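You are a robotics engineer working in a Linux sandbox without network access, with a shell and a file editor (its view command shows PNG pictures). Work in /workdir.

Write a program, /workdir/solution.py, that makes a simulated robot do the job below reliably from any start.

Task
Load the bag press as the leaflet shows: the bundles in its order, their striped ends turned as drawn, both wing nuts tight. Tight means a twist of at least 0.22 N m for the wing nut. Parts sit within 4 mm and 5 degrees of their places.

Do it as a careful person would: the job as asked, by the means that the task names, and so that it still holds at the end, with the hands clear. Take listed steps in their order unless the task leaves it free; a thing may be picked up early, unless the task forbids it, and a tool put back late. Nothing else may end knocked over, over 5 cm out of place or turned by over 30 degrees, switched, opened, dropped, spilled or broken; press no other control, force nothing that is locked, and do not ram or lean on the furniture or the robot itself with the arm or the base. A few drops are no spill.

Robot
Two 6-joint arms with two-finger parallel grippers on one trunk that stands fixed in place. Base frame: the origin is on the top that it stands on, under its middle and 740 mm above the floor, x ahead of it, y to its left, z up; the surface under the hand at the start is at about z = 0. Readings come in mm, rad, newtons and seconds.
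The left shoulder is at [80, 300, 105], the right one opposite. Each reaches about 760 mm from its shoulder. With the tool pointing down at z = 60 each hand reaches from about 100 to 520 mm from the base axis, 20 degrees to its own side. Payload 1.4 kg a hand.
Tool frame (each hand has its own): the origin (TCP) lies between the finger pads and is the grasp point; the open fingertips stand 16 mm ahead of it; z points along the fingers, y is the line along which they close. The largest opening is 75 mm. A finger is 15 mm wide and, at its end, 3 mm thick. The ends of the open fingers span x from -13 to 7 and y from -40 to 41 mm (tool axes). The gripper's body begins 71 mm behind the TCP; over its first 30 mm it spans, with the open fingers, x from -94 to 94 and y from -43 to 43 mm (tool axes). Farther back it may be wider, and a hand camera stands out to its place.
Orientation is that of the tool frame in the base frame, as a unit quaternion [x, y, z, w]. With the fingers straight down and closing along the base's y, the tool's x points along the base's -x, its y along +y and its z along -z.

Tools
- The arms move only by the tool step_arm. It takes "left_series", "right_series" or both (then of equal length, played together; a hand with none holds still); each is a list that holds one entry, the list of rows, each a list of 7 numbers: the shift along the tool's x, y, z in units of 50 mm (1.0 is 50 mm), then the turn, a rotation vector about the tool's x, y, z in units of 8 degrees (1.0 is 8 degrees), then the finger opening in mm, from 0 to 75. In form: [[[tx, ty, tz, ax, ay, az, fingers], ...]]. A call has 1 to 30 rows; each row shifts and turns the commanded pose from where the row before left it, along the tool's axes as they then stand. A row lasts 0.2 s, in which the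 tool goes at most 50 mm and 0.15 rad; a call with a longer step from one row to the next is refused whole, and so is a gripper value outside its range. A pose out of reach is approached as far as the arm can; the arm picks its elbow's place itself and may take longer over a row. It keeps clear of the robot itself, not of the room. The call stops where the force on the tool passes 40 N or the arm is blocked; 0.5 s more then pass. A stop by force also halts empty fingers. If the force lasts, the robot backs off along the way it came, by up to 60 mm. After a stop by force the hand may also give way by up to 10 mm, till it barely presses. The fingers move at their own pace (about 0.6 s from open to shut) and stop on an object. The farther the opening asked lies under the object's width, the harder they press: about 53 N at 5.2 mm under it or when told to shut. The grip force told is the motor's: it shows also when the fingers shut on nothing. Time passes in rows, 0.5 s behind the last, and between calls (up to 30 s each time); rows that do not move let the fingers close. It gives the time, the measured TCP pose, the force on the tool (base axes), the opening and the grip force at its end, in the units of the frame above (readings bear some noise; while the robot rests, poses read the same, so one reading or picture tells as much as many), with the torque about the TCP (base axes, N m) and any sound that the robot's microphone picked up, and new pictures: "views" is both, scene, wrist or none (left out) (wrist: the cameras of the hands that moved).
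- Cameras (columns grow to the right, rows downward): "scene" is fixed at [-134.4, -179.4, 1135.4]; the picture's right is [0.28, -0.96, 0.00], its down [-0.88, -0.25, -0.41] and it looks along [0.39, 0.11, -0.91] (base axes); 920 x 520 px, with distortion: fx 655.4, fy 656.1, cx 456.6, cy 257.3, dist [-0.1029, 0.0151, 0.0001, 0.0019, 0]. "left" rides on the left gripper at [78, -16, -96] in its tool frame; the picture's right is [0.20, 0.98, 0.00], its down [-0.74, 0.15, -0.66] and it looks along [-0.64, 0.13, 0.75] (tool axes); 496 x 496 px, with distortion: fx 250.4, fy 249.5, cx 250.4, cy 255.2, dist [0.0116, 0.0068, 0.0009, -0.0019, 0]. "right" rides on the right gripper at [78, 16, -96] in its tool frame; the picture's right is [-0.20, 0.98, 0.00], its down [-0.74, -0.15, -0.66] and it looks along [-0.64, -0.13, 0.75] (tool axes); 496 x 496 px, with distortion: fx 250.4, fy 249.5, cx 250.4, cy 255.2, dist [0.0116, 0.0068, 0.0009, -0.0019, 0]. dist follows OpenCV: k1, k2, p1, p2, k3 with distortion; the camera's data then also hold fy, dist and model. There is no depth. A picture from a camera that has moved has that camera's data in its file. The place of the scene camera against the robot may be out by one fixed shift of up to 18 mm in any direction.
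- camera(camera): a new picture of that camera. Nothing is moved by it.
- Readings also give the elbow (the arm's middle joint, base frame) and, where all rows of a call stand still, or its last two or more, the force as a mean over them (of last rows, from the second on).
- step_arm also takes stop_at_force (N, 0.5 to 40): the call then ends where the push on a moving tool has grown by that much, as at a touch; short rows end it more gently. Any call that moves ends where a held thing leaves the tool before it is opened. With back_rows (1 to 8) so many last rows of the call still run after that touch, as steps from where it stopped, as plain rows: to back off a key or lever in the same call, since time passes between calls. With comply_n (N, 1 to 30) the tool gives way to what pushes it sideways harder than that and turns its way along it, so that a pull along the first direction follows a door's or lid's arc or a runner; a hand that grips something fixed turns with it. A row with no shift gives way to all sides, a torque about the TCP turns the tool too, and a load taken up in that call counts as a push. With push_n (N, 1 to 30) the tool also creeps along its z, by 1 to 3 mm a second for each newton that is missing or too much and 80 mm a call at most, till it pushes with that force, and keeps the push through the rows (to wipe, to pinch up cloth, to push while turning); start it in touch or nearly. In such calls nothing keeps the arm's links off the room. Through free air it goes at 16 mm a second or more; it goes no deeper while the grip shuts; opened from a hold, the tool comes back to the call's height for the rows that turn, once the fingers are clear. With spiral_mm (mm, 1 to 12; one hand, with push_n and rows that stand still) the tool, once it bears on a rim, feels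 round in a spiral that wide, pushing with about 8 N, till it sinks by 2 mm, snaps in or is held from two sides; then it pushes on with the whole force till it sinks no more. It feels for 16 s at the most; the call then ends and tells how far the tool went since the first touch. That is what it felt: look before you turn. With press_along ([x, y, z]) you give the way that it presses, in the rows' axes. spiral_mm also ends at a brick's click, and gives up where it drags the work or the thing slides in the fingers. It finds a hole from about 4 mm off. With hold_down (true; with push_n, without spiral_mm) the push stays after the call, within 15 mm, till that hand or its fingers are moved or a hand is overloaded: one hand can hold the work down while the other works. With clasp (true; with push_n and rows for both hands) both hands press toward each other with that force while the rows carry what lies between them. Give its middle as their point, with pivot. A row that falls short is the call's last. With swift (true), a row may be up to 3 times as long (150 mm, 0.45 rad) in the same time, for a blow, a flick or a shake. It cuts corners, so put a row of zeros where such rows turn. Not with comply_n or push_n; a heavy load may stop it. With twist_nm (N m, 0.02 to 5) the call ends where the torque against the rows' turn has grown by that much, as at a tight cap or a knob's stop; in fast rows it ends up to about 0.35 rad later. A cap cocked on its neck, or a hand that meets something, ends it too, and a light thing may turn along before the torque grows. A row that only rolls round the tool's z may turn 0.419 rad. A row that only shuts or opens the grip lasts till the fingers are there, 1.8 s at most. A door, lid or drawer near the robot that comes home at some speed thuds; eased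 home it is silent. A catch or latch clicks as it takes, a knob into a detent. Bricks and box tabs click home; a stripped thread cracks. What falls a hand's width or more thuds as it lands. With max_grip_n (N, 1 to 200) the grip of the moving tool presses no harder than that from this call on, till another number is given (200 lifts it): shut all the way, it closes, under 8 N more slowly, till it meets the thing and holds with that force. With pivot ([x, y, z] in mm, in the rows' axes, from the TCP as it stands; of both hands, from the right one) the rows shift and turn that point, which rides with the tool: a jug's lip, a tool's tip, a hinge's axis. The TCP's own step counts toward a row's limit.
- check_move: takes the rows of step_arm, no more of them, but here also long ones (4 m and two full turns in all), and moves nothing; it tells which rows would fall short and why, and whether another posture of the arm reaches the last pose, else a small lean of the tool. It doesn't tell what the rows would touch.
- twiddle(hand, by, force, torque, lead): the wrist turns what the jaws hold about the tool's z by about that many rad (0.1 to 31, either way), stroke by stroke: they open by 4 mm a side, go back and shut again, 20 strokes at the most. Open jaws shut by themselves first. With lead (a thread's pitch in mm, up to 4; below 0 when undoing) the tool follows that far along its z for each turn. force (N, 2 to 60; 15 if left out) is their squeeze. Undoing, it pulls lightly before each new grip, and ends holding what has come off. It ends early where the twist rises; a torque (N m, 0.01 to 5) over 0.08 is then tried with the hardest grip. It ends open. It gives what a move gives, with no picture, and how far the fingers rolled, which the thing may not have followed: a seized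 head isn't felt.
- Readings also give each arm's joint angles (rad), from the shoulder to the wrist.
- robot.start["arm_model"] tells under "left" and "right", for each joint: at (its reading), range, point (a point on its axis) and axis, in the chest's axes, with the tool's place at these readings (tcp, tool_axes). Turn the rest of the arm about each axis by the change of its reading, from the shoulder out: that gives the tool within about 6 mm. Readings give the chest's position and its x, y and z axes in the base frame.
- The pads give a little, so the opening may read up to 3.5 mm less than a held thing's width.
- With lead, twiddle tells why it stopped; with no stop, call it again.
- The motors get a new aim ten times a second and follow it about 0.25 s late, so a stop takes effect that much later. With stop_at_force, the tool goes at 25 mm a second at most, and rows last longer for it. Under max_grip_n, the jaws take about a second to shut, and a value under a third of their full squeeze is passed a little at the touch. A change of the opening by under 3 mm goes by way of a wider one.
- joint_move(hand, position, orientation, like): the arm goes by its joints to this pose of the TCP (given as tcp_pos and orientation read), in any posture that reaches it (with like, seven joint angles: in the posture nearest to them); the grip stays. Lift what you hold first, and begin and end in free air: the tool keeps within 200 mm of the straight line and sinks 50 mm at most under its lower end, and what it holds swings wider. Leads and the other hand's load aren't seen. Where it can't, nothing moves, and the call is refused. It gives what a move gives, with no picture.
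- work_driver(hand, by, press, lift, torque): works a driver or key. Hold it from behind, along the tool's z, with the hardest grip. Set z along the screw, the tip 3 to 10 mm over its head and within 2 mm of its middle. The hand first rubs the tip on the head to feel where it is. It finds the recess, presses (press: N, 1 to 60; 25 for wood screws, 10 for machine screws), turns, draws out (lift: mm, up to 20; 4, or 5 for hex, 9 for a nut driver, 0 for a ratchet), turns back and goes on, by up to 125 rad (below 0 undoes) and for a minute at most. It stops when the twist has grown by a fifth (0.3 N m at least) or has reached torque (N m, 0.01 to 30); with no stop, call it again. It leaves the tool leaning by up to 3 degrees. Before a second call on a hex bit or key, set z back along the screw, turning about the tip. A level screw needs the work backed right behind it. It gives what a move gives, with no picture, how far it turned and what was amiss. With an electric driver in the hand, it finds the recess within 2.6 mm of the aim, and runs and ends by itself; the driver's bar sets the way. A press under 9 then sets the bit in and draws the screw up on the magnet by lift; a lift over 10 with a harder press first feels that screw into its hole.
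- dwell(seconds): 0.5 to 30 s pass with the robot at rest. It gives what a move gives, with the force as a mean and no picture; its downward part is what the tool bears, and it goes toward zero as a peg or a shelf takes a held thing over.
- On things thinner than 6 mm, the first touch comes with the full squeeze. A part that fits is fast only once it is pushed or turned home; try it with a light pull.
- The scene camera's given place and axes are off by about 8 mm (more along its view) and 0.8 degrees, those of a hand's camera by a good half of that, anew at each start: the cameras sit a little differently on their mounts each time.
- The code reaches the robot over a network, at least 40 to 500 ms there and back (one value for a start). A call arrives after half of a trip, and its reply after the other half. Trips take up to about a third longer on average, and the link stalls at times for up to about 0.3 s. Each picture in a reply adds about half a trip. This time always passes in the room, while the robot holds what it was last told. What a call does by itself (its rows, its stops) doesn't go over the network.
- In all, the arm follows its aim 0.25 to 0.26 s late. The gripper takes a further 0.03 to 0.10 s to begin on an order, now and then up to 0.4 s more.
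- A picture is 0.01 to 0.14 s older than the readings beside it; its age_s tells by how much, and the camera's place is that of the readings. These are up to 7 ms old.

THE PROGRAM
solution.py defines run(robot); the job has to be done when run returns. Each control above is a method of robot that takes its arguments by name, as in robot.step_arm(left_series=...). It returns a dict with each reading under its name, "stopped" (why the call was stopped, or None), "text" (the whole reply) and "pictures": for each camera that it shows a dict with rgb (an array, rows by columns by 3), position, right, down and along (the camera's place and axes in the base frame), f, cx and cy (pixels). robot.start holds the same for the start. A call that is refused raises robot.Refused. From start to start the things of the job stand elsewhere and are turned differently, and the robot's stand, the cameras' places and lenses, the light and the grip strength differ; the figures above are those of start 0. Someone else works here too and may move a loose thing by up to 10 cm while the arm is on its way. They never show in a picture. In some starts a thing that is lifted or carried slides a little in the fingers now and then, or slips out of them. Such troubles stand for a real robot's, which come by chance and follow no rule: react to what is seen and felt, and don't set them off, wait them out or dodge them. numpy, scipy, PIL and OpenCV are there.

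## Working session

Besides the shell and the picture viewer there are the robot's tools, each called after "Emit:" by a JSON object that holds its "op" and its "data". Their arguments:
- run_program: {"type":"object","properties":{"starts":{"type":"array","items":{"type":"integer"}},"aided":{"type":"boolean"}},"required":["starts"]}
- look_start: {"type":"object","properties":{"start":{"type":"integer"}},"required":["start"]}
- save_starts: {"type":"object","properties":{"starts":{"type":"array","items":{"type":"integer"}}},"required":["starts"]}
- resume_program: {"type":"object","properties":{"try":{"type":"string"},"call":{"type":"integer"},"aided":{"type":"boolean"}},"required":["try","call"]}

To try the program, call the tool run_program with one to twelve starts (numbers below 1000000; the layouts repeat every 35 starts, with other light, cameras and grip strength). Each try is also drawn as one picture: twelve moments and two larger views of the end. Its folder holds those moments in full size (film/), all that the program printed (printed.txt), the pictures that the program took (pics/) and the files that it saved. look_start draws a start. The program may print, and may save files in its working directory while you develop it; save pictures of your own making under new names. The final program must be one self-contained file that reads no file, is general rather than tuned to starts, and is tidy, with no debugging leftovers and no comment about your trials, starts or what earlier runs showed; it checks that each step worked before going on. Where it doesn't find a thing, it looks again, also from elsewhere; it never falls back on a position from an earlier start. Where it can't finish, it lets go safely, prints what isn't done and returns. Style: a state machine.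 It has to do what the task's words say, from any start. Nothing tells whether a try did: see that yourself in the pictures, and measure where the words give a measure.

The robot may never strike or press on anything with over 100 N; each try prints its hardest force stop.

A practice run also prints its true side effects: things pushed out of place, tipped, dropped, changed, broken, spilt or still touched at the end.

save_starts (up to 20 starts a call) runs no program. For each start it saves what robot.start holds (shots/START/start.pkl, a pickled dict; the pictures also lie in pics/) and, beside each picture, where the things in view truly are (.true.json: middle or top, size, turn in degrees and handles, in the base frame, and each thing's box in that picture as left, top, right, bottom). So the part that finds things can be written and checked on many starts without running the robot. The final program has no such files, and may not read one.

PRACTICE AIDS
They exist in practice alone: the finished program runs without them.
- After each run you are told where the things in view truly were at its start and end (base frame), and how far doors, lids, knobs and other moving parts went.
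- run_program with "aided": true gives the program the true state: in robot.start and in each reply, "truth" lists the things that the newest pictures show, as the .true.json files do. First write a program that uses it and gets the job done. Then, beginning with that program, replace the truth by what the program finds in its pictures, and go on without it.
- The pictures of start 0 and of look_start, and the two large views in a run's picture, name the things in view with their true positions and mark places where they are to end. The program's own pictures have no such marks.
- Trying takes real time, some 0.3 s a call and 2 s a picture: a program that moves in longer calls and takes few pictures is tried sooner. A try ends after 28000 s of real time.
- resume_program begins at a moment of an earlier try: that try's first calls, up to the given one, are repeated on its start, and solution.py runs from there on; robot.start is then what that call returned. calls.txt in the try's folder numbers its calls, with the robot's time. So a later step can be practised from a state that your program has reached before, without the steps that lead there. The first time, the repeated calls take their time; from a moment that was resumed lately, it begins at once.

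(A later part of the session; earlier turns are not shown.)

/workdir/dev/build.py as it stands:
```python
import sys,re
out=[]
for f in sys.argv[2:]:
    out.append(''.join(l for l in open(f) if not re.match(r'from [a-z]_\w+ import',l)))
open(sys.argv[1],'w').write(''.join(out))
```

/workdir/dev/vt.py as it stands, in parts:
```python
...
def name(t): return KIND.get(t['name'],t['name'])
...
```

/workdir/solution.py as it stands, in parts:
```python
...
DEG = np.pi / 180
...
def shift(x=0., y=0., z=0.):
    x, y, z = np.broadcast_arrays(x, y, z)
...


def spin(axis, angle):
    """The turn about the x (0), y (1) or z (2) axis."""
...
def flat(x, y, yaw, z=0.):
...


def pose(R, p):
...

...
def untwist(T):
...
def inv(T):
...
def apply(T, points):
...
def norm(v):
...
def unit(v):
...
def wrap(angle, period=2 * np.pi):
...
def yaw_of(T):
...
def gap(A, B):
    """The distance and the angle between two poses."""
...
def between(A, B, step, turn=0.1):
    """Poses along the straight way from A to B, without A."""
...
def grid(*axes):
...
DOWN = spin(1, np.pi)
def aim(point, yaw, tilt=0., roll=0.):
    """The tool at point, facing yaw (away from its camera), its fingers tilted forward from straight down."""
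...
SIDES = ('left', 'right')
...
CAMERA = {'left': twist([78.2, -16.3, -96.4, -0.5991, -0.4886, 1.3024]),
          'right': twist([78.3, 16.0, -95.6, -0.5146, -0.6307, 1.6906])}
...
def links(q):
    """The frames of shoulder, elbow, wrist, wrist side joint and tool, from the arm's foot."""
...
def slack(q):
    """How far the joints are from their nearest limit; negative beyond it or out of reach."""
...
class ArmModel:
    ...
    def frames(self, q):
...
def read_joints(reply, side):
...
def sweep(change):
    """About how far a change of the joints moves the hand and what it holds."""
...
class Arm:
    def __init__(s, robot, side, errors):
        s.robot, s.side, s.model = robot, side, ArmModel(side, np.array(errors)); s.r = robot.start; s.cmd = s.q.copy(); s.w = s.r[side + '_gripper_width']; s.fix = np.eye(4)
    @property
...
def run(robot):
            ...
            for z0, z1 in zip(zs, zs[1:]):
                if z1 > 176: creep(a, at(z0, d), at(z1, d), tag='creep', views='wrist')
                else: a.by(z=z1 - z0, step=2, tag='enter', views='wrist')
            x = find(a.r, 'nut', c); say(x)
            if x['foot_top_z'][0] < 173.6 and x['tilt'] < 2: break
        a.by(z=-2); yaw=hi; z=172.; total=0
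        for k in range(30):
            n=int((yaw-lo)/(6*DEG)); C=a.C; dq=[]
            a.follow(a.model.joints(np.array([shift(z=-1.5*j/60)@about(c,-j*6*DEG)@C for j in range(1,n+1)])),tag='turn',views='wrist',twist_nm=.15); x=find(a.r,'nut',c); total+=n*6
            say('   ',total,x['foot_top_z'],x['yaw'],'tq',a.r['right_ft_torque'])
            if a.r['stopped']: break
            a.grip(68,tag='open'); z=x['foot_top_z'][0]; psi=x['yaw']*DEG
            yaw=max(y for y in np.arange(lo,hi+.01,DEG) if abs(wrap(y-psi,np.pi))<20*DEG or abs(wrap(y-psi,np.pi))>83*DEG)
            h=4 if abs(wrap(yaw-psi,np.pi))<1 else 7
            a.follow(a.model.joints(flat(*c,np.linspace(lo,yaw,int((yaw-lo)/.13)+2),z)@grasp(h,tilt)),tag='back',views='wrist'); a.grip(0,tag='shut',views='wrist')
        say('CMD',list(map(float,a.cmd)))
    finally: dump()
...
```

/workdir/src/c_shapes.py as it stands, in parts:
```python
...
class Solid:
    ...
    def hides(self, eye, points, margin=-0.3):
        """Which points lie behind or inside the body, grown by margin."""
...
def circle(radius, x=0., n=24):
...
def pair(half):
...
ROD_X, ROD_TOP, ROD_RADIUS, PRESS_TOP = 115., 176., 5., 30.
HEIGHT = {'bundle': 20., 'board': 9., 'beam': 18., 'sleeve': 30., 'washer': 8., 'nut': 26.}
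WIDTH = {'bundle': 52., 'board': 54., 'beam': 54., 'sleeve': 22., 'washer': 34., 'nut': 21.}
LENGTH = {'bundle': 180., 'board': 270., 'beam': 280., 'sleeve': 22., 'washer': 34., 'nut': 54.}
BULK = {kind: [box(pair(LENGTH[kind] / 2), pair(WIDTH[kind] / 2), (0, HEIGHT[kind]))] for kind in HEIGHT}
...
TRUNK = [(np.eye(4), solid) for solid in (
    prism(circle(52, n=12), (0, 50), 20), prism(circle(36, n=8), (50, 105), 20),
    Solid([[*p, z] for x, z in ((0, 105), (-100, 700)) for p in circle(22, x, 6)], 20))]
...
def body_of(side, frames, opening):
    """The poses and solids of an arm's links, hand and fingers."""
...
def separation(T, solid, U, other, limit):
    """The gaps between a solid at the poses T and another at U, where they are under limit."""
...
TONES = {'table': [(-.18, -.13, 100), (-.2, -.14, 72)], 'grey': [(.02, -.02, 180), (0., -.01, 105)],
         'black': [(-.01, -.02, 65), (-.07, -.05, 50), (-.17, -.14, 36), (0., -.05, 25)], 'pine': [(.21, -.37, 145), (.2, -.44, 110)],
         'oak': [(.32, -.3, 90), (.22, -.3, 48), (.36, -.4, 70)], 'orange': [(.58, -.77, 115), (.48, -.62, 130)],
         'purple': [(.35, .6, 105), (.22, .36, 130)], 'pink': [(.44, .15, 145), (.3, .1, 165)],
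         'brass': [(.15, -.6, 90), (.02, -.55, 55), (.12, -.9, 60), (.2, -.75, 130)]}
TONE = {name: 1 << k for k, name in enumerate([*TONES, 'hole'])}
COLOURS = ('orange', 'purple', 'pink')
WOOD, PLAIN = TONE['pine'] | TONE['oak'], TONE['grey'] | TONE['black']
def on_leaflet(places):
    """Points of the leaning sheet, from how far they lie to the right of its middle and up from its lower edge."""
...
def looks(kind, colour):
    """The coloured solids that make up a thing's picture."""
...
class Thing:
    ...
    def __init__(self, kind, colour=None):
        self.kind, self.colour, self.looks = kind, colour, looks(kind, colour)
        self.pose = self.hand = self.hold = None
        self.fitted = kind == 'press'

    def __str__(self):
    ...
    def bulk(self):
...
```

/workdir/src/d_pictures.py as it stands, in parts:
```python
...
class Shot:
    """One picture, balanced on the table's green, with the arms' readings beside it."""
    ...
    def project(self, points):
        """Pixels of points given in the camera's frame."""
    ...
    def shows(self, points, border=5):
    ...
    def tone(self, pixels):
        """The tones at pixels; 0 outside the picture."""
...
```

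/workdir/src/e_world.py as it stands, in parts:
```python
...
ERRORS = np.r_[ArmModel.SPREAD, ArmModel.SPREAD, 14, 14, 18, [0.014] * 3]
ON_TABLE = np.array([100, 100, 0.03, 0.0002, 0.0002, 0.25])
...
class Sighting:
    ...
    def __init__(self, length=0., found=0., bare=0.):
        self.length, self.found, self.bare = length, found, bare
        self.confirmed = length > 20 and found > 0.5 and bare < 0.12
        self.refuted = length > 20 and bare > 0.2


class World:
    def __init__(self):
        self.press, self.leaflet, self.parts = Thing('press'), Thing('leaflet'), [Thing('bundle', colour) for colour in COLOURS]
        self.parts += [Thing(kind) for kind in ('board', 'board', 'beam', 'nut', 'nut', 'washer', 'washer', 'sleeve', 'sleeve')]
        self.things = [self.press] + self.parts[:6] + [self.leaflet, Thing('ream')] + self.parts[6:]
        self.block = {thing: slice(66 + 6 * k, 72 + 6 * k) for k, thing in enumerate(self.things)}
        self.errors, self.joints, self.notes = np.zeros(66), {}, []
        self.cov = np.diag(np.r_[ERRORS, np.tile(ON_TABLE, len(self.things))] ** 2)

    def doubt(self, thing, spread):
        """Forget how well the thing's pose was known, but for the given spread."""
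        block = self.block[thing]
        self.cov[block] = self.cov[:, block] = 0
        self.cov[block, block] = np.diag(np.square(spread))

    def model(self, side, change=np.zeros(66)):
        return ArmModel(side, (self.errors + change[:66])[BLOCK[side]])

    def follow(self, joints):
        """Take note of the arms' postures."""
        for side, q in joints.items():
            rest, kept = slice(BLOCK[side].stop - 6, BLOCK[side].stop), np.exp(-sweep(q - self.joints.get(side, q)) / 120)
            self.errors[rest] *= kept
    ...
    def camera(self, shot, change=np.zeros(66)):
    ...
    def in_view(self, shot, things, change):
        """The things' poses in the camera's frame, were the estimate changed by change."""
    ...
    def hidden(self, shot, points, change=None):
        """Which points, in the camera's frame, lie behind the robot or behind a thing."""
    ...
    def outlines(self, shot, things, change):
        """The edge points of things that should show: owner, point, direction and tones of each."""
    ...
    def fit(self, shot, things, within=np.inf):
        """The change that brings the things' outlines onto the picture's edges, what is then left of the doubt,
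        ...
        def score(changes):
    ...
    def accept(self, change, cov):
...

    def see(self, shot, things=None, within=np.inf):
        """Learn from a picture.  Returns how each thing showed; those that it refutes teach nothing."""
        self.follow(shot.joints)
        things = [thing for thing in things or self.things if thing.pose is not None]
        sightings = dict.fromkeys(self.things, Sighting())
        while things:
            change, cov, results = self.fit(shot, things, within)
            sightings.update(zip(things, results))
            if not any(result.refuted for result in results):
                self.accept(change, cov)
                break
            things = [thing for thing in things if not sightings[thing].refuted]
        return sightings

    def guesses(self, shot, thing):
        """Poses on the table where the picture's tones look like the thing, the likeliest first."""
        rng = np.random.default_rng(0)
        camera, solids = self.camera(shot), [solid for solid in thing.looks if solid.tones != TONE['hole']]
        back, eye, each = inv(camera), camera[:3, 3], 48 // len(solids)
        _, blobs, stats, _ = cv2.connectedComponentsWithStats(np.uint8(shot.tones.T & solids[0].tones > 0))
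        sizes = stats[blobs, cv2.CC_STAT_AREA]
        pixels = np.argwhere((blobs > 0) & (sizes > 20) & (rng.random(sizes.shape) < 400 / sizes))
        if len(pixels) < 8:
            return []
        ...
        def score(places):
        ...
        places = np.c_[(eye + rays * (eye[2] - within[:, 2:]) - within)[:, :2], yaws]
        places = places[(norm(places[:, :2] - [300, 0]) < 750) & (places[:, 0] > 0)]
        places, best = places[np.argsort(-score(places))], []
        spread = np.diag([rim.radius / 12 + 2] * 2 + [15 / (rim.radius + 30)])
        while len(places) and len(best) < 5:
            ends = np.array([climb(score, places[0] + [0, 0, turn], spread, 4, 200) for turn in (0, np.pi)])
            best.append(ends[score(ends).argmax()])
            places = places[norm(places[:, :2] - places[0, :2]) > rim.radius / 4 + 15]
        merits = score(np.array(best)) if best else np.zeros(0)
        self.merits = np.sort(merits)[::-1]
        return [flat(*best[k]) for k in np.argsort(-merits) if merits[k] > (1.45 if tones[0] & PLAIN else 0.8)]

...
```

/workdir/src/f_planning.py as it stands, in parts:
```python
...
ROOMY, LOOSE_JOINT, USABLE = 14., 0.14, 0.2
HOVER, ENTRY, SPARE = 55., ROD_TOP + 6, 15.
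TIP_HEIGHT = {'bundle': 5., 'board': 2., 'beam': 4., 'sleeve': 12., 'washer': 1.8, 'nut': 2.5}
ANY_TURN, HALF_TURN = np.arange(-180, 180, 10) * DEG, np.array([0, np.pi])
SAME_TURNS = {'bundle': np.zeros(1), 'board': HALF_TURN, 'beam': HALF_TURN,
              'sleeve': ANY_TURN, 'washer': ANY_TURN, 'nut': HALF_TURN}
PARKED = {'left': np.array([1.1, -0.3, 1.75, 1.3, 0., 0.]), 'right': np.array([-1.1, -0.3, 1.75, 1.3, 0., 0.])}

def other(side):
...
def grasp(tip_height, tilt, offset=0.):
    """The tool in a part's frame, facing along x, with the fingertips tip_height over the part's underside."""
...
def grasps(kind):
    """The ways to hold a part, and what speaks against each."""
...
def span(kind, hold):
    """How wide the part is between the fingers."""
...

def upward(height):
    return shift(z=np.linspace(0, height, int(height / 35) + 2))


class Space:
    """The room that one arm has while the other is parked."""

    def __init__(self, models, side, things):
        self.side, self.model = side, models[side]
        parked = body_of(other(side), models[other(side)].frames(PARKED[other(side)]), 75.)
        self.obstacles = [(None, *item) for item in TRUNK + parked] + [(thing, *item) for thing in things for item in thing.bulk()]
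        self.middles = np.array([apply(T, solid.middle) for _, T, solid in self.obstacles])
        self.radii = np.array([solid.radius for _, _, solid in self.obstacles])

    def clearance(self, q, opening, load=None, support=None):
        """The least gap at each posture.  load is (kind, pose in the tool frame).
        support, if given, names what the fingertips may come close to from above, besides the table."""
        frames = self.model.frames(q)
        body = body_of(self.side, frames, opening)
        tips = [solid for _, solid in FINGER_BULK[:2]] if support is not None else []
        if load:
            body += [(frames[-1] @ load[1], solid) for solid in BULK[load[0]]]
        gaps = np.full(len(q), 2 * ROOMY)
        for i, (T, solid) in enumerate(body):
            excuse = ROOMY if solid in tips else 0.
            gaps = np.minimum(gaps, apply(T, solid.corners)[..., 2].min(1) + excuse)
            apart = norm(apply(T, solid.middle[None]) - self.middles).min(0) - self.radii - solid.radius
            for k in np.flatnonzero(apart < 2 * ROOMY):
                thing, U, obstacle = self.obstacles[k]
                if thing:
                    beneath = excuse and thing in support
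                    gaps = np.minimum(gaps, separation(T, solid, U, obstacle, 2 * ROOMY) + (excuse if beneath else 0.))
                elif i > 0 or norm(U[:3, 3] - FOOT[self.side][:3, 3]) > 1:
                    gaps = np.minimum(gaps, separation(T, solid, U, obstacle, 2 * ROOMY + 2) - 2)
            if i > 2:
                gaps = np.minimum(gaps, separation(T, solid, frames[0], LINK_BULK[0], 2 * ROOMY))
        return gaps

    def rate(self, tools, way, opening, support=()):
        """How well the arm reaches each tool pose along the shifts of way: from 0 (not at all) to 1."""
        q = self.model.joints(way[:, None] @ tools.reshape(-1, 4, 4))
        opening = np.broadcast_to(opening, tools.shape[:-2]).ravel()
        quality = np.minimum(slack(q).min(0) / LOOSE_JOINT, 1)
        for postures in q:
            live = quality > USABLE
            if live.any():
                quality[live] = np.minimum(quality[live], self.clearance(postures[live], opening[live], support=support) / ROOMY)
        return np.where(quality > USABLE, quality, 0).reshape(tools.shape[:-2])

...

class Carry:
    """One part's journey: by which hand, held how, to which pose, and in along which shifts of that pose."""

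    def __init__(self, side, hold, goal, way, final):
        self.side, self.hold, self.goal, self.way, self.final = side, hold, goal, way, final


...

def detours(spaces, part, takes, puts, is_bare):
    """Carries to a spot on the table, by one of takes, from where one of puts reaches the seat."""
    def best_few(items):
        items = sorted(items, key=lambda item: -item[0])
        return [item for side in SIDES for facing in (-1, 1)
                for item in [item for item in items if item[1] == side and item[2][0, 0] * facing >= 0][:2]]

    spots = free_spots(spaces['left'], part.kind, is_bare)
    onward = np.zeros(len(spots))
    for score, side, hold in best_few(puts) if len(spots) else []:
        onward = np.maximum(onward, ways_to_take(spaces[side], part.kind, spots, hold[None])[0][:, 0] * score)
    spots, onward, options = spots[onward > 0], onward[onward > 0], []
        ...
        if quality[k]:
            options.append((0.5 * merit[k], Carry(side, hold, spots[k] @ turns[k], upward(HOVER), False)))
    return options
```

```bash
cd /workdir && python - <<'E'
p='src/c_shapes.py'; s=open(p).read()
s=s.replace("        self.fitted = kind == 'press'\n","        self.fitted, self.round = kind == 'press', kind in ('sleeve', 'washer')\n")
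open(p,'w').write(s)

p='src/e_world.py'; s=open(p).read()
a=s.index("    def doubt(self"); b=s.index("    def model(self")
s=s[:a]+'''    def doubt(self, thing, spread):
        """Allow that the thing has shifted and turned by about spread, along its own axes."""
        block = self.block[thing]
        self.cov[block, block] += np.diag(np.square(spread) * [1, 1, 1, 1, 1, not thing.round])

    def place(self, thing, where, spread, hand=None):
        """Take the thing to be at where, give or take spread; with hand, it rides along with that hand."""
        thing.pose, thing.hand = where, hand
        thing.hold = inv(where) @ self.model(hand).tool(self.joints[hand]) if hand else None
        self.cov[self.block[thing]] = self.cov[:, self.block[thing]] = 0
        self.doubt(thing, spread)

'''+s[b:]
s=s.replace('''        self.cov = np.diag(np.r_[ERRORS, np.tile(ON_TABLE, len(self.things))] ** 2)''','''        self.cov = np.diag(np.r_[ERRORS, np.zeros(6 * len(self.things))] ** 2)''')
s=s.replace("self.errors, self.joints, self.notes = np.zeros(66), {}, []","self.errors, self.joints = np.zeros(66), {}")
s=s.replace("def see(self, shot, things=None, within=np.inf):","def see(self, shot, things=None):").replace("self.fit(shot, things, within)\n            sightings","self.fit(shot, things)\n            sightings")
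s=s.replace('''look like the thing, the likeliest first."""''','''look like the thing, each with its merit."""''')
a=s.index("        merits = score(np.array(best)) if best")
s=s[:a]+'''        merits = score(np.array(best)) if best else []
        return [(merit, flat(*place)) for merit, place in zip(merits, best) if merit > (1.45 if tones[0] & PLAIN else 0.8)]

    def find(self, shots, thing):
        """Look for a thing whose place is not known.  Returns whether the pictures show it."""
        guesses = [(merit, place, shot) for shot in shots for merit, place in self.guesses(shot, thing)]
        for _, place, shot in sorted(guesses, key=lambda guess: -guess[0])[:8]:
            if any(solid.distance(apply(inv(T) @ place, thing.looks[0].middle)) < 3 for rest in self.things for T, solid in rest.bulk()):
                continue
            self.follow(shot.joints)
            self.place(thing, place, ON_TABLE)
            change, cov, (sighting,) = self.fit(shot, [thing], within=3.)
            if sighting.confirmed:
                self.accept(change, cov)
                votes = [self.see(another, [thing])[thing] for another in shots if another is not shot]
                if sum(vote.refuted - vote.confirmed for vote in votes) < 1:
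                    return True
            thing.pose = None
        return False


'''
s=s.replace("self.confirmed = length > 20 and found > 0.5 and bare < 0.12","self.confirmed = bool(length > 20 and found > 0.5 and bare < 0.12)").replace("self.refuted = length > 20 and bare > 0.2","self.refuted = bool(length > 20 and bare > 0.2)")
open(p,'w').write(s)

p='src/f_planning.py'; s=open(p).read()
s=s.replace("HOVER, ENTRY, SPARE = 55., ROD_TOP + 6, 15.","HOVER, ENTRY, SPARE, OPEN = 55., ROD_TOP + 7, 12., 75.")
s=s.replace("np.array([1.1, -0.3, 1.75, 1.3, 0., 0.]), 'right': np.array([-1.1, -0.3, 1.75, 1.3, 0., 0.])","np.array([1.1, -0.3, 1.5, 1.35, 0., 0.]), 'right': np.array([-1.1, -0.3, 1.5, 1.35, 0., 0.])")
a=s.index("def upward("); b=s.index("        frames = self.model.frames(q)")
s=s[:a]+'''class Space:
    """The room that one arm has while the other is parked.  Postures near those in balked are avoided."""

    def __init__(self, world, side, without=None, balked=()):
        self.side, self.model, self.balked = side, world.model(side), [q for owner, q in balked if owner == side]
        parked = body_of(other(side), world.model(other(side)).frames(PARKED[other(side)]), OPEN)
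        self.obstacles = [(None, *item) for item in TRUNK + parked]
        self.obstacles += [(thing, *item) for thing in world.things if thing is not without and not thing.hand for item in thing.bulk()]
        self.middles = np.array([apply(T, solid.middle) for _, T, solid in self.obstacles])
        self.radii = np.array([solid.radius for _, _, solid in self.obstacles])

    def clearance(self, q, opening, load=None, support=None):
        """The least gap at each posture.  load is a part in the hand.
        support, if given, is what the fingertips may come close to: 'table' or 'stack'."""
'''+s[b:]
s=s.replace("if support is not None else []","if support else []")
s=s.replace("body += [(frames[-1] @ load[1], solid) for solid in BULK[load[0]]]","body += [(frames[-1] @ inv(load.hold), solid) for solid in BULK[load.kind]]")
s=s.replace('''                    beneath = excuse and thing in support
''','''                    beneath = thing.fitted and support == 'stack'
''')
s=s.replace("def rate(self, tools, way, opening, support=()):","def rate(self, tools, way, opening, support):")
s=s.replace('''        for postures in q:
            live''','''        for balked in self.balked:
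            quality[(sweep(q - balked) < 60).any(0)] = 0
        for postures in q:
            live''')
a=s.index("class Carry:")
s=s[:a]+'''    def views(self, point, distances):
        """Free postures in which the hand's camera has point in plain sight."""
        yaw, tilt, roll, distance = grid(ANY_TURN[::2], np.arange(-10, 61, 10) * DEG, [-0.3, 0, 0.3], distances).T
        sight = CAMERA[self.side][:3, 3] + distance[:, None] * [-0.3, 0, 0.954]
        q = self.model.joints(aim(point, yaw, tilt, roll) @ shift(*-sight.T))
        q = q[slack(q) > LOOSE_JOINT]
        q = q[self.clearance(q, OPEN) >= 2 * ROOMY - 1] if len(q) else q
        eyes, free = self.model.camera(q)[:, :3, 3], np.ones(len(q), bool)
        for _, T, solid in self.obstacles:
            if solid.distance(apply(inv(T), point)) > 1:
                free &= ~solid.hides(apply(inv(T), point), apply(inv(T), eyes))
        return q[free]


class Carry:
    """One part's journey: by which hand, held how, to which pose, and whether that is its seat.
    Near the rods' tops the part may be rolled about its length."""

    def __init__(self, side, hold, goal, roll=0., final=True):
        self.side, self.hold, self.goal, self.roll, self.final = side, hold, goal, roll, final
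        self.top = ENTRY if final else HOVER

    def at(self, heights):
        """The part's poses with its underside at these heights over its goal."""
        return way_in(self.goal, self.roll, heights) @ self.goal


def way_in(goal, roll, heights):
    """The shifts of goal that bring it to these heights."""
    heights = np.asarray(heights, float)
    rolls = roll * np.clip(1 - (ENTRY - heights) / (6 * abs(roll) / DEG + 1), 0, 1)
    return goal @ shift(z=heights - goal[2, 3]) @ spin(0, rolls) @ inv(goal)


def ways_to_seat(space, kind, seat, holds):
    """For each hold: its quality at the seat and the best carry with it."""
    goals = seat @ spin(2, ANY_TURN if kind == 'nut' else SAME_TURNS[kind])
    middle = max(ENTRY - 48, seat[2, 3])
    heights = np.unique(np.r_[np.linspace(seat[2, 3], middle, 4), np.linspace(middle, ENTRY, 5)])
    best = [(0., None)] * len(holds)
    for roll in np.array([0, 4, -4, 7, -7, 10, -10] if LENGTH[kind] > 100 else [0]) * DEG:
        quality = space.rate(goals[:, None] @ holds, way_in(seat, roll, heights), span(kind, holds) + SPARE, 'stack')
        quality *= 1 - 3.5 * abs(roll)
        if kind == 'nut':
            quality = np.minimum(quality, 0.25 + 0.75 * np.min([np.roll(quality, k, 0) for k in range(8)], 0))
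        merit = quality + 0.01 * sum(np.roll(quality, k, 0) for k in range(-3, 4)) * (quality > 0)
        for k, i in enumerate(merit.argmax(0)):
            if quality[i, k] > best[k][0]:
                best[k] = quality[i, k], Carry(space.side, holds[k], goals[i], roll * np.sign(goals[i, :3, 0] @ seat[:3, 0]))
        if quality.max() > 0.6:
            break
    return best


def ways_to_take(space, kind, places, holds):
    """The quality of each hold on a part at each of places, and the turn of the part's frame that gives it."""
    turns = spin(2, SAME_TURNS[kind][::3 if len(places) > 1 and LENGTH[kind] < 50 else 1])
    quality = space.rate((places[:, None] @ turns)[:, :, None] @ holds, shift(z=[0, HOVER]), span(kind, holds) + SPARE,
                         'stack' if places[0, 2, 3] > 10 else 'table')
    merit = quality + 0.01 * sum(np.roll(quality, k, 1) for k in range(-3, 4)) * (quality > 0)
    return quality.max(1), turns[merit.argmax(1)]


def free_spots(space, kind, is_bare):
    """Poses on the bare table where a part has room all round."""
    yaws = np.arange(0, 360 if kind == 'bundle' else 180 if LENGTH[kind] > 50 else 1, 20) * DEG
    spots = flat(*grid(np.arange(110, 540, 35), np.arange(-560, 561, 35), yaws).T)
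    cover = grid(np.linspace(-1, 1, 9) * (LENGTH[kind] / 2 + 12), np.array([-1, 0, 1]) * (WIDTH[kind] / 2 + 15), [0])
    spots = spots[is_bare(apply(spots, cover)).all(1)]
    for _, U, obstacle in space.obstacles:
        spots = spots[separation(spots, BULK[kind][0], U, obstacle, 21) > 20]
    return spots


def plan_carry(spaces, part, seat, is_bare):
    """The best carry that brings the part to its seat, or else to a spot from where it can go there; or None."""
    holds, faults = grasps(part.kind)
    takes, puts, options = [], [], []
    for side, space in spaces.items():
        (at_start,), (turns,) = ways_to_take(space, part.kind, part.pose[None], holds)
        at_seat = ways_to_seat(space, part.kind, seat, holds)
        for hold, fault, take, turn, (put, carry) in zip(holds, faults, at_start, turns, at_seat):
            if take:
                takes.append((take - 0.3 * fault, side, turn @ hold))
            if put:
                puts.append((put - 0.3 * fault, side, hold))
            if take and put:
                options.append((min(take, put) + 0.3 * put - 0.3 * fault,
                                Carry(side, turn @ hold, carry.goal @ inv(turn), carry.roll * turn[0, 0])))
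    if takes and puts and max([score for score, _ in options], default=0) < 0.5 * max(score for score, _, _ in puts):
        options += detours(spaces, part, takes, puts, is_bare)
    return max(options, key=lambda option: option[0])[1] if options else None


'''+s[s.index("def detours("):].replace("spots[k] @ turns[k], upward(HOVER), False)","spots[k] @ turns[k], final=False)")+'''def plan_strokes(spaces, nut):
    """How to turn a nut on its rod the farthest at a time: the hand, its tilt, and its least and greatest yaw."""
    yaws, tilts, best = np.arange(-180, 180, 5) * DEG, np.arange(2, 46, 3) * DEG, (0,)
    tools = flat(*nut.pose[:2, 3], yaws, NUT_HOME) @ grasp(HUB_TIPS + 0 * tilts, tilts)[:, None]
    way = shift(z=[0, nut.pose[2, 3] - NUT_HOME + WING_TIPS - HUB_TIPS])
    for side, space in spaces.items():
        free = np.minimum(*(space.rate(tools, way, opening, 'stack') for opening in (WIDTH['nut'], AROUND_WINGS))) > 0.45
        for (tilt, row), first in itertools.product(zip(tilts, free), range(len(yaws))):
            count = np.argmin(np.r_[np.roll(row, -first), False])
            if count > best[0]:
                best = count, side, tilt, yaws[first], yaws[first] + (count - 1) * 5 * DEG
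    return best[1:] if best[0] > 12 else None


'''
s=s.replace("\n\n    def views(","\n    def views(")
s=s.replace("ANY_TURN, HALF_TURN =","HUB_TIPS, WING_TIPS, AROUND_WINGS = 4., 7., 68.\nANY_TURN, HALF_TURN =")
open(p,'w').write(s)
p='src/c_shapes.py'; s=open(p).read()
s=s.replace("HEIGHT = {'bundle'","NUT_START, NUT_HOME, LEAD = 172., 163., 1.5\nHEIGHT = {'bundle'",1)
open(p,'w').write(s)
E
cat > src/g_arms.py <<'E'
from f_planning import *
# ------------------------------------------------------------------------------------------
# Moving an arm.
# ------------------------------------------------------------------------------------------

FRICTION_LAG = np.array([4, 8, 8, 10, 8, 10]) / 1000
ROW_UNITS = np.repeat([50., 8 * DEG], 3)


class Setback(Exception):
    """Something did not go as planned."""


class Arm:
    """Moves one hand to true poses.  The rows are steps from the last command, so that command is tracked here."""

    def __init__(self, job, side):
        self.job, self.side = job, side
        self.command, self.opening = self.joints, self.reading('gripper_width')

    def reading(self, name):
        return self.job.reply[f'{self.side}_{name}']

    @property
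    def joints(self):
        return read_joints(self.job.reply, self.side)

    @property
    def model(self):
        return self.job.world.model(self.side)

    @property
    def tool(self):
        return self.model.tool(self.joints)

    @property
    def load(self):
        return next((part for part in self.job.world.parts if part.hand == self.side), None)

    def run(self, postures, **options):
        """Pass through the postures, one to a row.  Only a twist that was asked for may stop the call."""
        if not slack(np.array(postures)).min() > -0.01:
            raise Setback('a pose is out of reach')
        poses = links(np.vstack([self.command, postures]))[-1]
        rows = [(untwist(step) / ROW_UNITS).tolist() + [self.opening] for step in inv(poses[:-1]) @ poses[1:]]
        for first in range(0, len(rows), 30):
            reply = self.job.note(self.job.robot.step_arm(**{self.side + '_series': [rows[first:first + 30]]}, **options))
            if reply['stopped']:
                break
        self.command = postures[-1]
        if reply['stopped'] or sweep(self.command - self.joints) > 40:
            self.command = self.joints
            if not (reply['stopped'] and 'twist_nm' in options):
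                raise Setback(reply['stopped'] or 'the arm fell short')
        return reply

    def relax(self):
        """In free air the command lies no farther from the joints than their friction allows."""
        self.command = np.clip(self.command, self.joints - FRICTION_LAG, self.joints + FRICTION_LAG)

    def grip(self, opening):
        if opening != self.opening:
            self.opening = float(opening)
            self.run([self.command] * 4)

    def swing(self, *route):
        """Go straight by the joints from posture to posture, pausing at each."""
        self.relax()
        postures = []
        for start, end in zip([self.command, *route], route):
            fine = links(np.linspace(start, end, 21))[-1]
            rows = int(20 * max(np.max(np.divide(gap(A, B), (44, 0.135))) for A, B in zip(fine, fine[1:]))) + 1
            postures += [*np.linspace(start, end, rows + 1)[1:], end]
        self.run(postures)

    def travel(self, goal):
        """Go to the posture goal, round whatever is in the way."""
        if not slack(goal) > 0:
            raise Setback('a pose is out of reach')
        route = Space(self.job.world, self.side).route(self.joints, goal, self.reading('gripper_width'), self.load)
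        if route is None:
            raise Setback('there is no free way')
        self.swing(*route)

    def line(self, *poses, step=15.):
        """Go straight from pose to pose."""
        self.relax()
        poses = [self.model.tool(self.command), *poses]
        self.run(self.model.joints(np.vstack([between(A, B, step) for A, B in zip(poses, poses[1:])])))

    def creep(self, poses):
        """Come to the first pose and go on through the others, making up at each for the joints' lag."""
        self.relax()
        goals = self.model.joints(poses)
        for _ in range(6):
            if gap(self.tool, poses[0])[0] < 0.5:
                break
            self.nudge(goals[0] - self.joints)
        for before, goal in zip(goals, goals[1:]):
            self.nudge(goal - before + 0.6 * (before - self.joints))

    def nudge(self, change):
        rows = int(np.nan_to_num(sweep(change)) / 6) + 1
        self.run(np.linspace(self.command, self.command + change, rows + 1)[[*range(1, rows + 1), rows]])

    def shove(self, motions, **options):
        """Apply each of motions, given in the base frame, to the command as it stands, whatever the hand presses on."""
        return self.run(self.model.joints(motions @ self.model.tool(self.command)), **options)


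E
cat > src/h_job.py <<'E'
from g_arms import *
# ------------------------------------------------------------------------------------------
# The job, as a state machine: each state is a method that returns the next state.
# ------------------------------------------------------------------------------------------

SURVEY_POINTS = [(330, 60), (280, 220), (200, 80), (450, 120), (330, 420), (330, -80), (160, 400), (500, 380), (330, 150)]
DRAWN_BANDS, DRAWN_STRIPE = np.array([(-51.3, 227.), (151.7, 234.), (-51.3, 153.)]), np.array([19.5, -3.2])
HOPS = np.vstack([[0, 0], circle(1.2, n=6), circle(2.2, n=10)])
TIGHT_READING, MOST_SETBACKS = 0.65, 8
ON_STACK, IN_FINGERS = np.array([1, 1, 0.3, 0.003, 0.003, 0.01]), np.array([1.5, 1.5, 0.4, 0.01, 0.015, 0.02])
SLIDE = np.array([1, 0.2, 0.5, 0.003, 0.01, 0.003])


def read_panel(world, shot, band):
    """The colour of the bundle drawn at band, and whether its stripe is on the right; None if that is not plain."""
    def ink(place, half):
        points = apply(inv(world.camera(shot)) @ world.leaflet.pose, on_leaflet(place + grid(*[np.linspace(-half, half, 9)] * 2)))
        if world.hidden(shot, points).any():
            return np.zeros((1, 2))
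        rgb = shot.colour(shot.project(points)[None])[0] + 2
        return np.log(rgb[:, [0, 2]] / rgb[:, [1]])

    paper = np.median(ink(band + [0, 25], 6), 0)
    hues = unit(np.array([TONES[colour][0][:2] for colour in COLOURS]))
    tint = np.median(ink(band, 2), 0) - paper
    best = (hues @ tint).argmax()
    left, right = (np.percentile((ink(band + sign * DRAWN_STRIPE, 3) - paper) @ hues[best], 85) for sign in (-1, 1))
    if hues[best] @ tint > 0.15 and max(left, right) > 0.04 + 2 * abs(min(left, right)):
        return COLOURS[best], right > left
    return None


class Step:
    """One part to be fitted: its name and its seat in the press's frame, whose x runs to the right."""

    def __init__(self, name, seat):
        self.name, self.seat = name, seat

    def __str__(self):
        x = self.seat[0, 3]
        return f'fit the {"right " if x > 0 else "left " if x < 0 else ""}{self.name}'


class Job:
    def __init__(self, robot):
        self.robot, self.world = robot, World()
        self.note(robot.start)
        self.arms = {side: Arm(self, side) for side in SIDES}
        self.arm = self.arms['left']
        self.steps = self.part = self.carry = None
        self.shots, self.viewed, self.balked, self.to_tighten = [], [], [], []
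        self.setbacks = 0

    def run(self):
        state = self.begin
        while state:
            try:
                state = state()
            except (Setback, self.robot.Refused) as trouble:
                print(f'Setback in {state.__name__}: {trouble}')
                self.setbacks += 1
                state = self.recover if self.setbacks <= MOST_SETBACKS else self.give_up

    # What several states need.

    def note(self, reply):
        self.reply = reply
        self.world.follow({side: read_joints(reply, side) for side in SIDES})
        return reply

    @property
    def seat(self):
        return self.world.press.pose @ self.steps[0].seat

    def spaces(self, without=None):
        return {side: Space(self.world, side, without, self.balked) for side in SIDES}

    def park(self, side):
        if sweep(self.arms[side].joints - PARKED[side]) > 25:
            self.arms[side].travel(PARKED[side])

    def use(self, side):
        self.park(other(side))
        self.arm = self.arms[side]

    def shoot(self, camera):
        return Shot(self.note(self.robot.camera(camera=camera)), camera)

    def look(self, thing, scene=False):
        """Learn from new pictures.  Returns whether they show the thing where it is expected."""
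        shots = [self.shoot(camera) for camera in [self.arm.side] + ['scene'] * scene]
        sightings = [self.world.see(shot) for shot in shots]
        shown = any(sighting[thing].confirmed for sighting in sightings)
        for part in self.world.parts:
            votes = [sighting[part] for sighting in sightings]
            if any(vote.refuted for vote in votes) and not (part.hand or part.fitted or any(vote.confirmed for vote in votes)):
                part.pose = None
                self.world.find(shots, part)
        return shown

    def peer_at(self, point, distances, merit, sides=SIDES):
        """A hand's picture of point, from a new view that merit(tools, sights) rates well; None if there is none."""
        options = []
        for side in sides:
            space = Space(self.world, side)
            q = space.views(point, distances)
            novelty = np.min([np.full(len(q), 500.)] + [norm(q - old) * 300 for owner, old in self.viewed if owner == side], 0)
            merits = novelty + merit(space.model.tool(q), unit(point - space.model.camera(q)[:, :3, 3]))
            options += [(value, side, posture) for value, posture in zip(merits, q) if value > 0]
        if not options:
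            return None
        _, side, posture = max(options, key=lambda option: option[0])
        self.viewed.append((side, posture))
        self.use(side)
        self.arm.grip(OPEN)
        self.arm.travel(posture)
        return self.shoot(side)

    def is_bare(self, points):
        """Which points of the table some picture has shown empty."""
        bare = np.zeros(points.shape[:-1], bool)
        for shot in self.shots:
            seen = apply(inv(self.world.camera(shot)), points)
            bare |= shot.shows(seen) & (shot.tone(shot.project(seen)) == TONE['table'])
        return bare

    def find_missing(self, shots):
        for thing in self.world.things:
            if thing.pose is None:
                self.world.find(shots, thing)
        self.note(self.reply)

    # Getting to know the table and the leaflet.

    def begin(self):
        """Lift both hands and swing them aside."""
        for side, arm in self.arms.items():
            arm.swing(np.r_[arm.joints[0], PARKED[side][1:]], PARKED[side])
        return self.survey

    def survey(self):
        """Find the things, and learn each arm's errors from pictures taken high over the table."""
        def high_up(tools, sights):
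            return np.where((tools[:, 2, 3] > 245) & (tools[:, 0, 3] < 400), -400 * sights[:, 2], -np.inf)

        world = self.world = World()
        self.shots = [self.shoot('scene')]
        self.find_missing(self.shots)
        votes = dict.fromkeys(world.things, 0)
        for side, sign in zip(SIDES, (1, -1)):
            shown = []
            for x, y in SURVEY_POINTS:
                shot = self.peer_at(np.array([x, sign * y, 0.]), (370, 420), high_up, [side])
                for thing, sighting in world.see(shot).items() if shot else ():
                    votes[thing] += sighting.confirmed - sighting.refuted
                    shown += [sighting.confirmed] * (sighting.length > 20)
                self.shots += [shot] * bool(shot)
            self.park(side)
            if sum(shown) < max(12, 0.6 * len(shown)):
                raise Setback(f'the {side} camera does not agree with the rest')
        for thing in world.things:
            if votes[thing] < 0:
                thing.pose = None
        self.find_missing(self.shots)
        if world.press.pose is None or world.leaflet.pose is None:
            raise Setback('the press or the leaflet is not in sight')
        if world.press.pose[:2, 1] @ world.press.pose[:2, 3] < 0:
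            world.turn_round(world.press)
        return self.read_leaflet

    def read_leaflet(self):
        """Read off the order of the bundles and the side of each stripe, and list the steps."""
        leaflet, layers = self.world.leaflet, []
        facing = leaflet.pose[:3, :3] @ [np.sin(60 * DEG), 0, -np.cos(60 * DEG)]
        for band in DRAWN_BANDS:
            for _ in range(4):
                shot = self.peer_at(apply(leaflet.pose, on_leaflet(band)), (210, 260, 320),
                                    lambda tools, sights: 1500 * (sights @ facing - 0.5))
                if shot and self.world.see(shot) and (reading := read_panel(self.world, shot, band)):
                    layers.append(reading)
                    break
        if sorted(colour for colour, _ in layers) != sorted(COLOURS):
            raise Setback('the leaflet cannot be made out')
        print('The leaflet shows:', ', '.join(f'{colour} striped to the {SIDES[int(right)]}' for colour, right in layers))
        self.steps, z = [], PRESS_TOP
        for (colour, right), cover in zip(layers, ('board', 'board', 'beam')):
            self.steps += [Step(f'{colour} bundle', flat(0, 0, 0 if right else np.pi, z)), Step(cover, shift(z=z + HEIGHT['bundle']))]
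            z += HEIGHT['bundle'] + HEIGHT[cover]
        for kind, z in (('sleeve', z), ('washer', z + HEIGHT['sleeve']), ('nut', NUT_START)):
            self.steps += [Step(kind, shift(x, 0, z)) for x in pair(ROD_X)]
        return self.next_step

    def search(self):
        """Look for the missing parts: from above with the arms out of the way, then from elsewhere with the hands."""
        for side in (self.arm.side, other(self.arm.side)):
            self.park(side)
        self.find_missing([self.shoot('scene')])
        points = [np.array([x, sign * y, 0.]) for x, y in SURVEY_POINTS for sign in (1, -1)]
        near = self.seat[:3, 3] if self.last_seen is None else self.last_seen
        for point in sorted([near * [1, 1, 0]] * 2 + points, key=lambda point: norm(point - near)):
            if self.candidates():
                return self.plan
            shot = self.peer_at(point, (250, 330), lambda tools, sights: -600 * sights[:, 2])
            if shot:
                self.world.see(shot)
                self.find_missing([shot])
        if not self.candidates():
            self.setbacks += 2
            raise Setback(f'the {self.steps[0].name} is not to be found')
        return self.plan

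    # Bringing a part to its seat.

    def candidates(self):
        """The parts that could serve for the present step, the nearest first."""
        parts = [part for part in self.world.parts if str(part) == self.steps[0].name and not part.fitted and part.pose is not None]
        return sorted(parts, key=lambda part: norm(part.pose[:2, 3] - self.seat[:2, 3]))

    def next_step(self):
        self.setbacks, self.balked, self.viewed = 0, [], []
        self.part = self.last_seen = None
        self.trips = 0
        return self.plan if self.steps else self.reach_nut if self.to_tighten else self.finish

    def plan(self):
        """Choose the part, the hand and the hold, with a free way there and on to the goal."""
        if not self.candidates():
            return self.search
        self.trips += 1
        if self.trips > 8:
            raise Setback(f'the {self.steps[0].name} does not stay in its place')
        for part in self.candidates():
            for _ in range(5):
                spaces = self.spaces(part)
                carry = plan_carry(spaces, part, self.seat, self.is_bare)
                if carry is None:
                    break
                space, width = spaces[carry.side], span(part.kind, carry.hold)
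                start, goal = space.model.joints(np.array([shift(z=HOVER) @ part.pose, carry.at(carry.top)]) @ carry.hold)
                part.hold = carry.hold
                if space.route(start, goal, width, part) is not None:
                    self.part, self.carry, self.last_seen = part, carry, part.pose[:3, 3]
                    return self.approach
                self.balked.append((carry.side, start))
        self.balked = []
        raise Setback(f'no hand can fetch the {self.steps[0].name}')

    def approach(self):
        """Hover over the part and make sure that it still lies where it was seen."""
        part, carry, planned = self.part, self.carry, self.part.pose
        self.use(carry.side)
        self.arm.grip(span(part.kind, carry.hold) + SPARE)
        self.attempt = self.arm.model.joints(shift(z=HOVER) @ planned @ carry.hold)
        self.arm.travel(self.attempt)
        self.world.doubt(part, [3, 3, 0, 0, 0, 4 / LENGTH[part.kind]])
        if not self.look(part, scene=LENGTH[part.kind] > 100) and part.pose is not None:
            part.pose = None
            self.find_missing([self.shoot(self.arm.side), self.shoot('scene')])
        if part.pose is None or gap(planned @ carry.hold, part.pose @ carry.hold)[0] > 4:
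            return self.plan
        return self.take

    def take(self):
        """Go down round the part, shut the fingers on it and lift it."""
        arm, part, goal = self.arm, self.part, self.part.pose @ self.carry.hold
        arm.line(shift(z=HOVER - 15) @ goal, shift(z=10) @ goal)
        arm.creep(shift(z=[10, 6, 3, 0]) @ goal)
        if gap(arm.tool, goal)[0] > 3:
            raise Setback('the hand does not get down to the part')
        arm.grip(0)
        if not -5 < arm.reading('gripper_width') - span(part.kind, self.carry.hold) < 2:
            raise Setback('the fingers missed the part')
        self.origin = part.pose
        self.world.place(part, part.pose, IN_FINGERS * [1, 1, 1, 1, 1, 8 if part.kind == 'nut' else 1], arm.side)
        arm.line(shift(z=HOVER) @ goal)
        self.look(part, scene=LENGTH[part.kind] > 100)
        return self.bring

    def bring(self):
        """Carry the part to over its goal, as it now lies in the fingers, and look whether it has slid."""
        arm, part = self.arm, self.part
        if self.carry.final:
            (_, carry), = ways_to_seat(Space(self.world, arm.side), part.kind, self.seat, part.hold[None])
            self.carry = carry or Carry(arm.side, part.hold, self.origin, final=False)
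        arm.travel(arm.model.joints(self.carry.at(self.carry.top) @ part.hold))
        self.world.doubt(part, SLIDE)
        self.look(part, scene=LENGTH[part.kind] > 100)
        self.offset = np.eye(4)
        return self.thread if self.carry.final and part.kind != 'bundle' else self.lower

    def thread(self):
        """Feel the part onto the rods: where it stands on their tops, lift it and try a little aside."""
        arm, part = self.arm, self.part
        holes = [(x, 0, 0) for x in pair(ROD_X * (LENGTH[part.kind] > 100))]
        for hop in HOPS * (1.6 if LENGTH[part.kind] > 100 else 1):
            self.offset = shift(*hop)
            tools = self.offset @ self.carry.at([ENTRY, ROD_TOP + 4, ROD_TOP + 2.5, ROD_TOP + 1]) @ part.hold
            arm.line(tools[0], step=5)
            arm.creep(tools)
            arm.shove(shift(z=np.linspace(0, ROD_TOP - 6 - part.pose[2, 3], 5)[[1, 2, 3, 4, 4]]))
            if LENGTH[part.kind] > 100:
                self.world.doubt(part, SLIDE * [0.3, 1, 1, 1, 2, 1])
                self.look(part, scene=True)
            if apply(part.pose, holes)[:, 2].max() < ROD_TOP - 2.2:
                return self.start_nut if part.kind == 'nut' else self.lower
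        raise Setback(f'the {part} does not go onto the rods')

    def lower(self):
        """Bring the part down onto what is to bear it."""
        arm, part, carry = self.arm, self.part, self.carry
        z = carry.goal[2, 3]
        if part.pose[2, 3] > z + 10:
            arm.line(*self.offset @ carry.at(np.linspace(min(part.pose[2, 3], carry.top), z + 8, 6)[1:]) @ part.hold, step=12)
        if part.kind == 'bundle':
            self.world.doubt(part, SLIDE)
            self.look(part, scene=True)
            arm.creep(carry.at(z + np.array([8, 5, 2, -0.5])) @ part.hold)
        else:
            arm.shove(shift(z=np.linspace(0, z - 1 - part.pose[2, 3], 5)[[1, 2, 3, 4, 4]]))
        if abs(part.pose[2, 3] - z) > 3:
            raise Setback(f'the {part} does not come to rest at its height')
        return self.release

    def release(self):
        """Let go, rise, and see that the part lies as it should."""
        arm, part, carry = self.arm, self.part, self.carry
        hold, z = part.hold, carry.goal[2, 3]
        self.world.place(part, flat(*part.pose[:2, 3], yaw_of(part.pose), z), ON_STACK)
        arm.grip(span(part.kind, hold) + SPARE)
        part.fitted = carry.final
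        arm.line(*self.offset @ carry.at(np.linspace(z, min(carry.top, z + 90), 5)[1:]) @ hold, step=25)
        self.look(part, scene=LENGTH[part.kind] > 100)
        if not carry.final:
            return self.plan
        shift_off, turn_off = gap(part.pose, carry.goal)
        if part.kind == 'bundle' and (shift_off > 2.5 or turn_off > 3 * DEG):
            part.fitted = False
            return self.plan
        self.steps.pop(0)
        return self.next_step

    # The nuts.

    def start_nut(self):
        """Give the nut its first turn with the hand that brought it."""
        nut = self.part
        self.axis = self.seat[:2, 3]
        angles = -np.arange(1, 21) * 6 * DEG
        space = Space(self.world, self.arm.side)
        free = space.rate(self.screwing(angles) @ self.arm.tool, shift(z=[0, 10]), span('nut', nut.hold) + SPARE, 'stack') > 0
        count = np.argmin(np.r_[free, False])
        if count:
            self.arm.shove(self.screwing(angles[:count]), twist_nm=0.35)
        self.let_go_of_nut(span('nut', nut.hold) + SPARE)
        nut.fitted = True
        self.arm.line(shift(z=12) @ self.arm.tool)
        self.steps.pop(0)
        self.to_tighten = [nut] + [part for part in self.world.parts if part.kind == 'nut' and part.fitted and part is not nut]
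        return self.next_step if not self.steps else self.reach_nut

    def screwing(self, angles):
        """The motions of the nut along its thread."""
        return flat(*self.axis, angles, LEAD * angles / (2 * np.pi)) @ shift(*-self.axis)

    def let_go_of_nut(self, opening):
        nut = self.part
        self.world.place(nut, flat(*self.axis, yaw_of(nut.pose), np.clip(nut.pose[2, 3], NUT_HOME, NUT_START)), ON_STACK * [0.3, 0.3, 1, 1, 1, 15])
        self.arm.grip(opening)

    def nut_grasp(self, yaws):
        """The tool round the nut at yaws: low on the hub, or higher on the wings' tips where these lie across."""
        across = abs(wrap(yaws - yaw_of(self.part.pose), np.pi)) > 45 * DEG
        return flat(*self.axis, yaws, self.part.pose[2, 3]) @ grasp(np.where(across, WING_TIPS, HUB_TIPS), self.tilt + 0 * yaws)

    def reach_nut(self):
        """Bring the hand that turns the nut best down round it, open."""
        nut = self.part = self.to_tighten[0]
        rods = apply(self.world.press.pose, [(x, 0, 0) for x in pair(ROD_X)])[:, :2]
        self.axis = rods[norm(rods - nut.pose[:2, 3]).argmin()]
        strokes = plan_strokes(self.spaces(nut), nut)
        if strokes is None:
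            self.balked = []
            raise Setback('no hand can turn the nut')
        side, self.tilt, self.yaw_end, self.yaw_start = strokes
        self.use(side)
        self.arm.grip(AROUND_WINGS)
        self.yaw = (self.yaw_start + self.yaw_end) / 2
        tool = self.nut_grasp(np.array(self.yaw))
        self.attempt = self.arm.model.joints(shift(z=12) @ tool)
        self.arm.travel(self.attempt)
        self.arm.line(tool, step=6)
        self.strokes = 0
        return self.regrip

    def regrip(self):
        """See how the wings stand, swing back as far as a grip on the hub or on the wings' tips allows, and shut."""
        arm, nut = self.arm, self.part
        self.strokes += 1
        if self.strokes > 70:
            raise Setback('the nut does not come tight')
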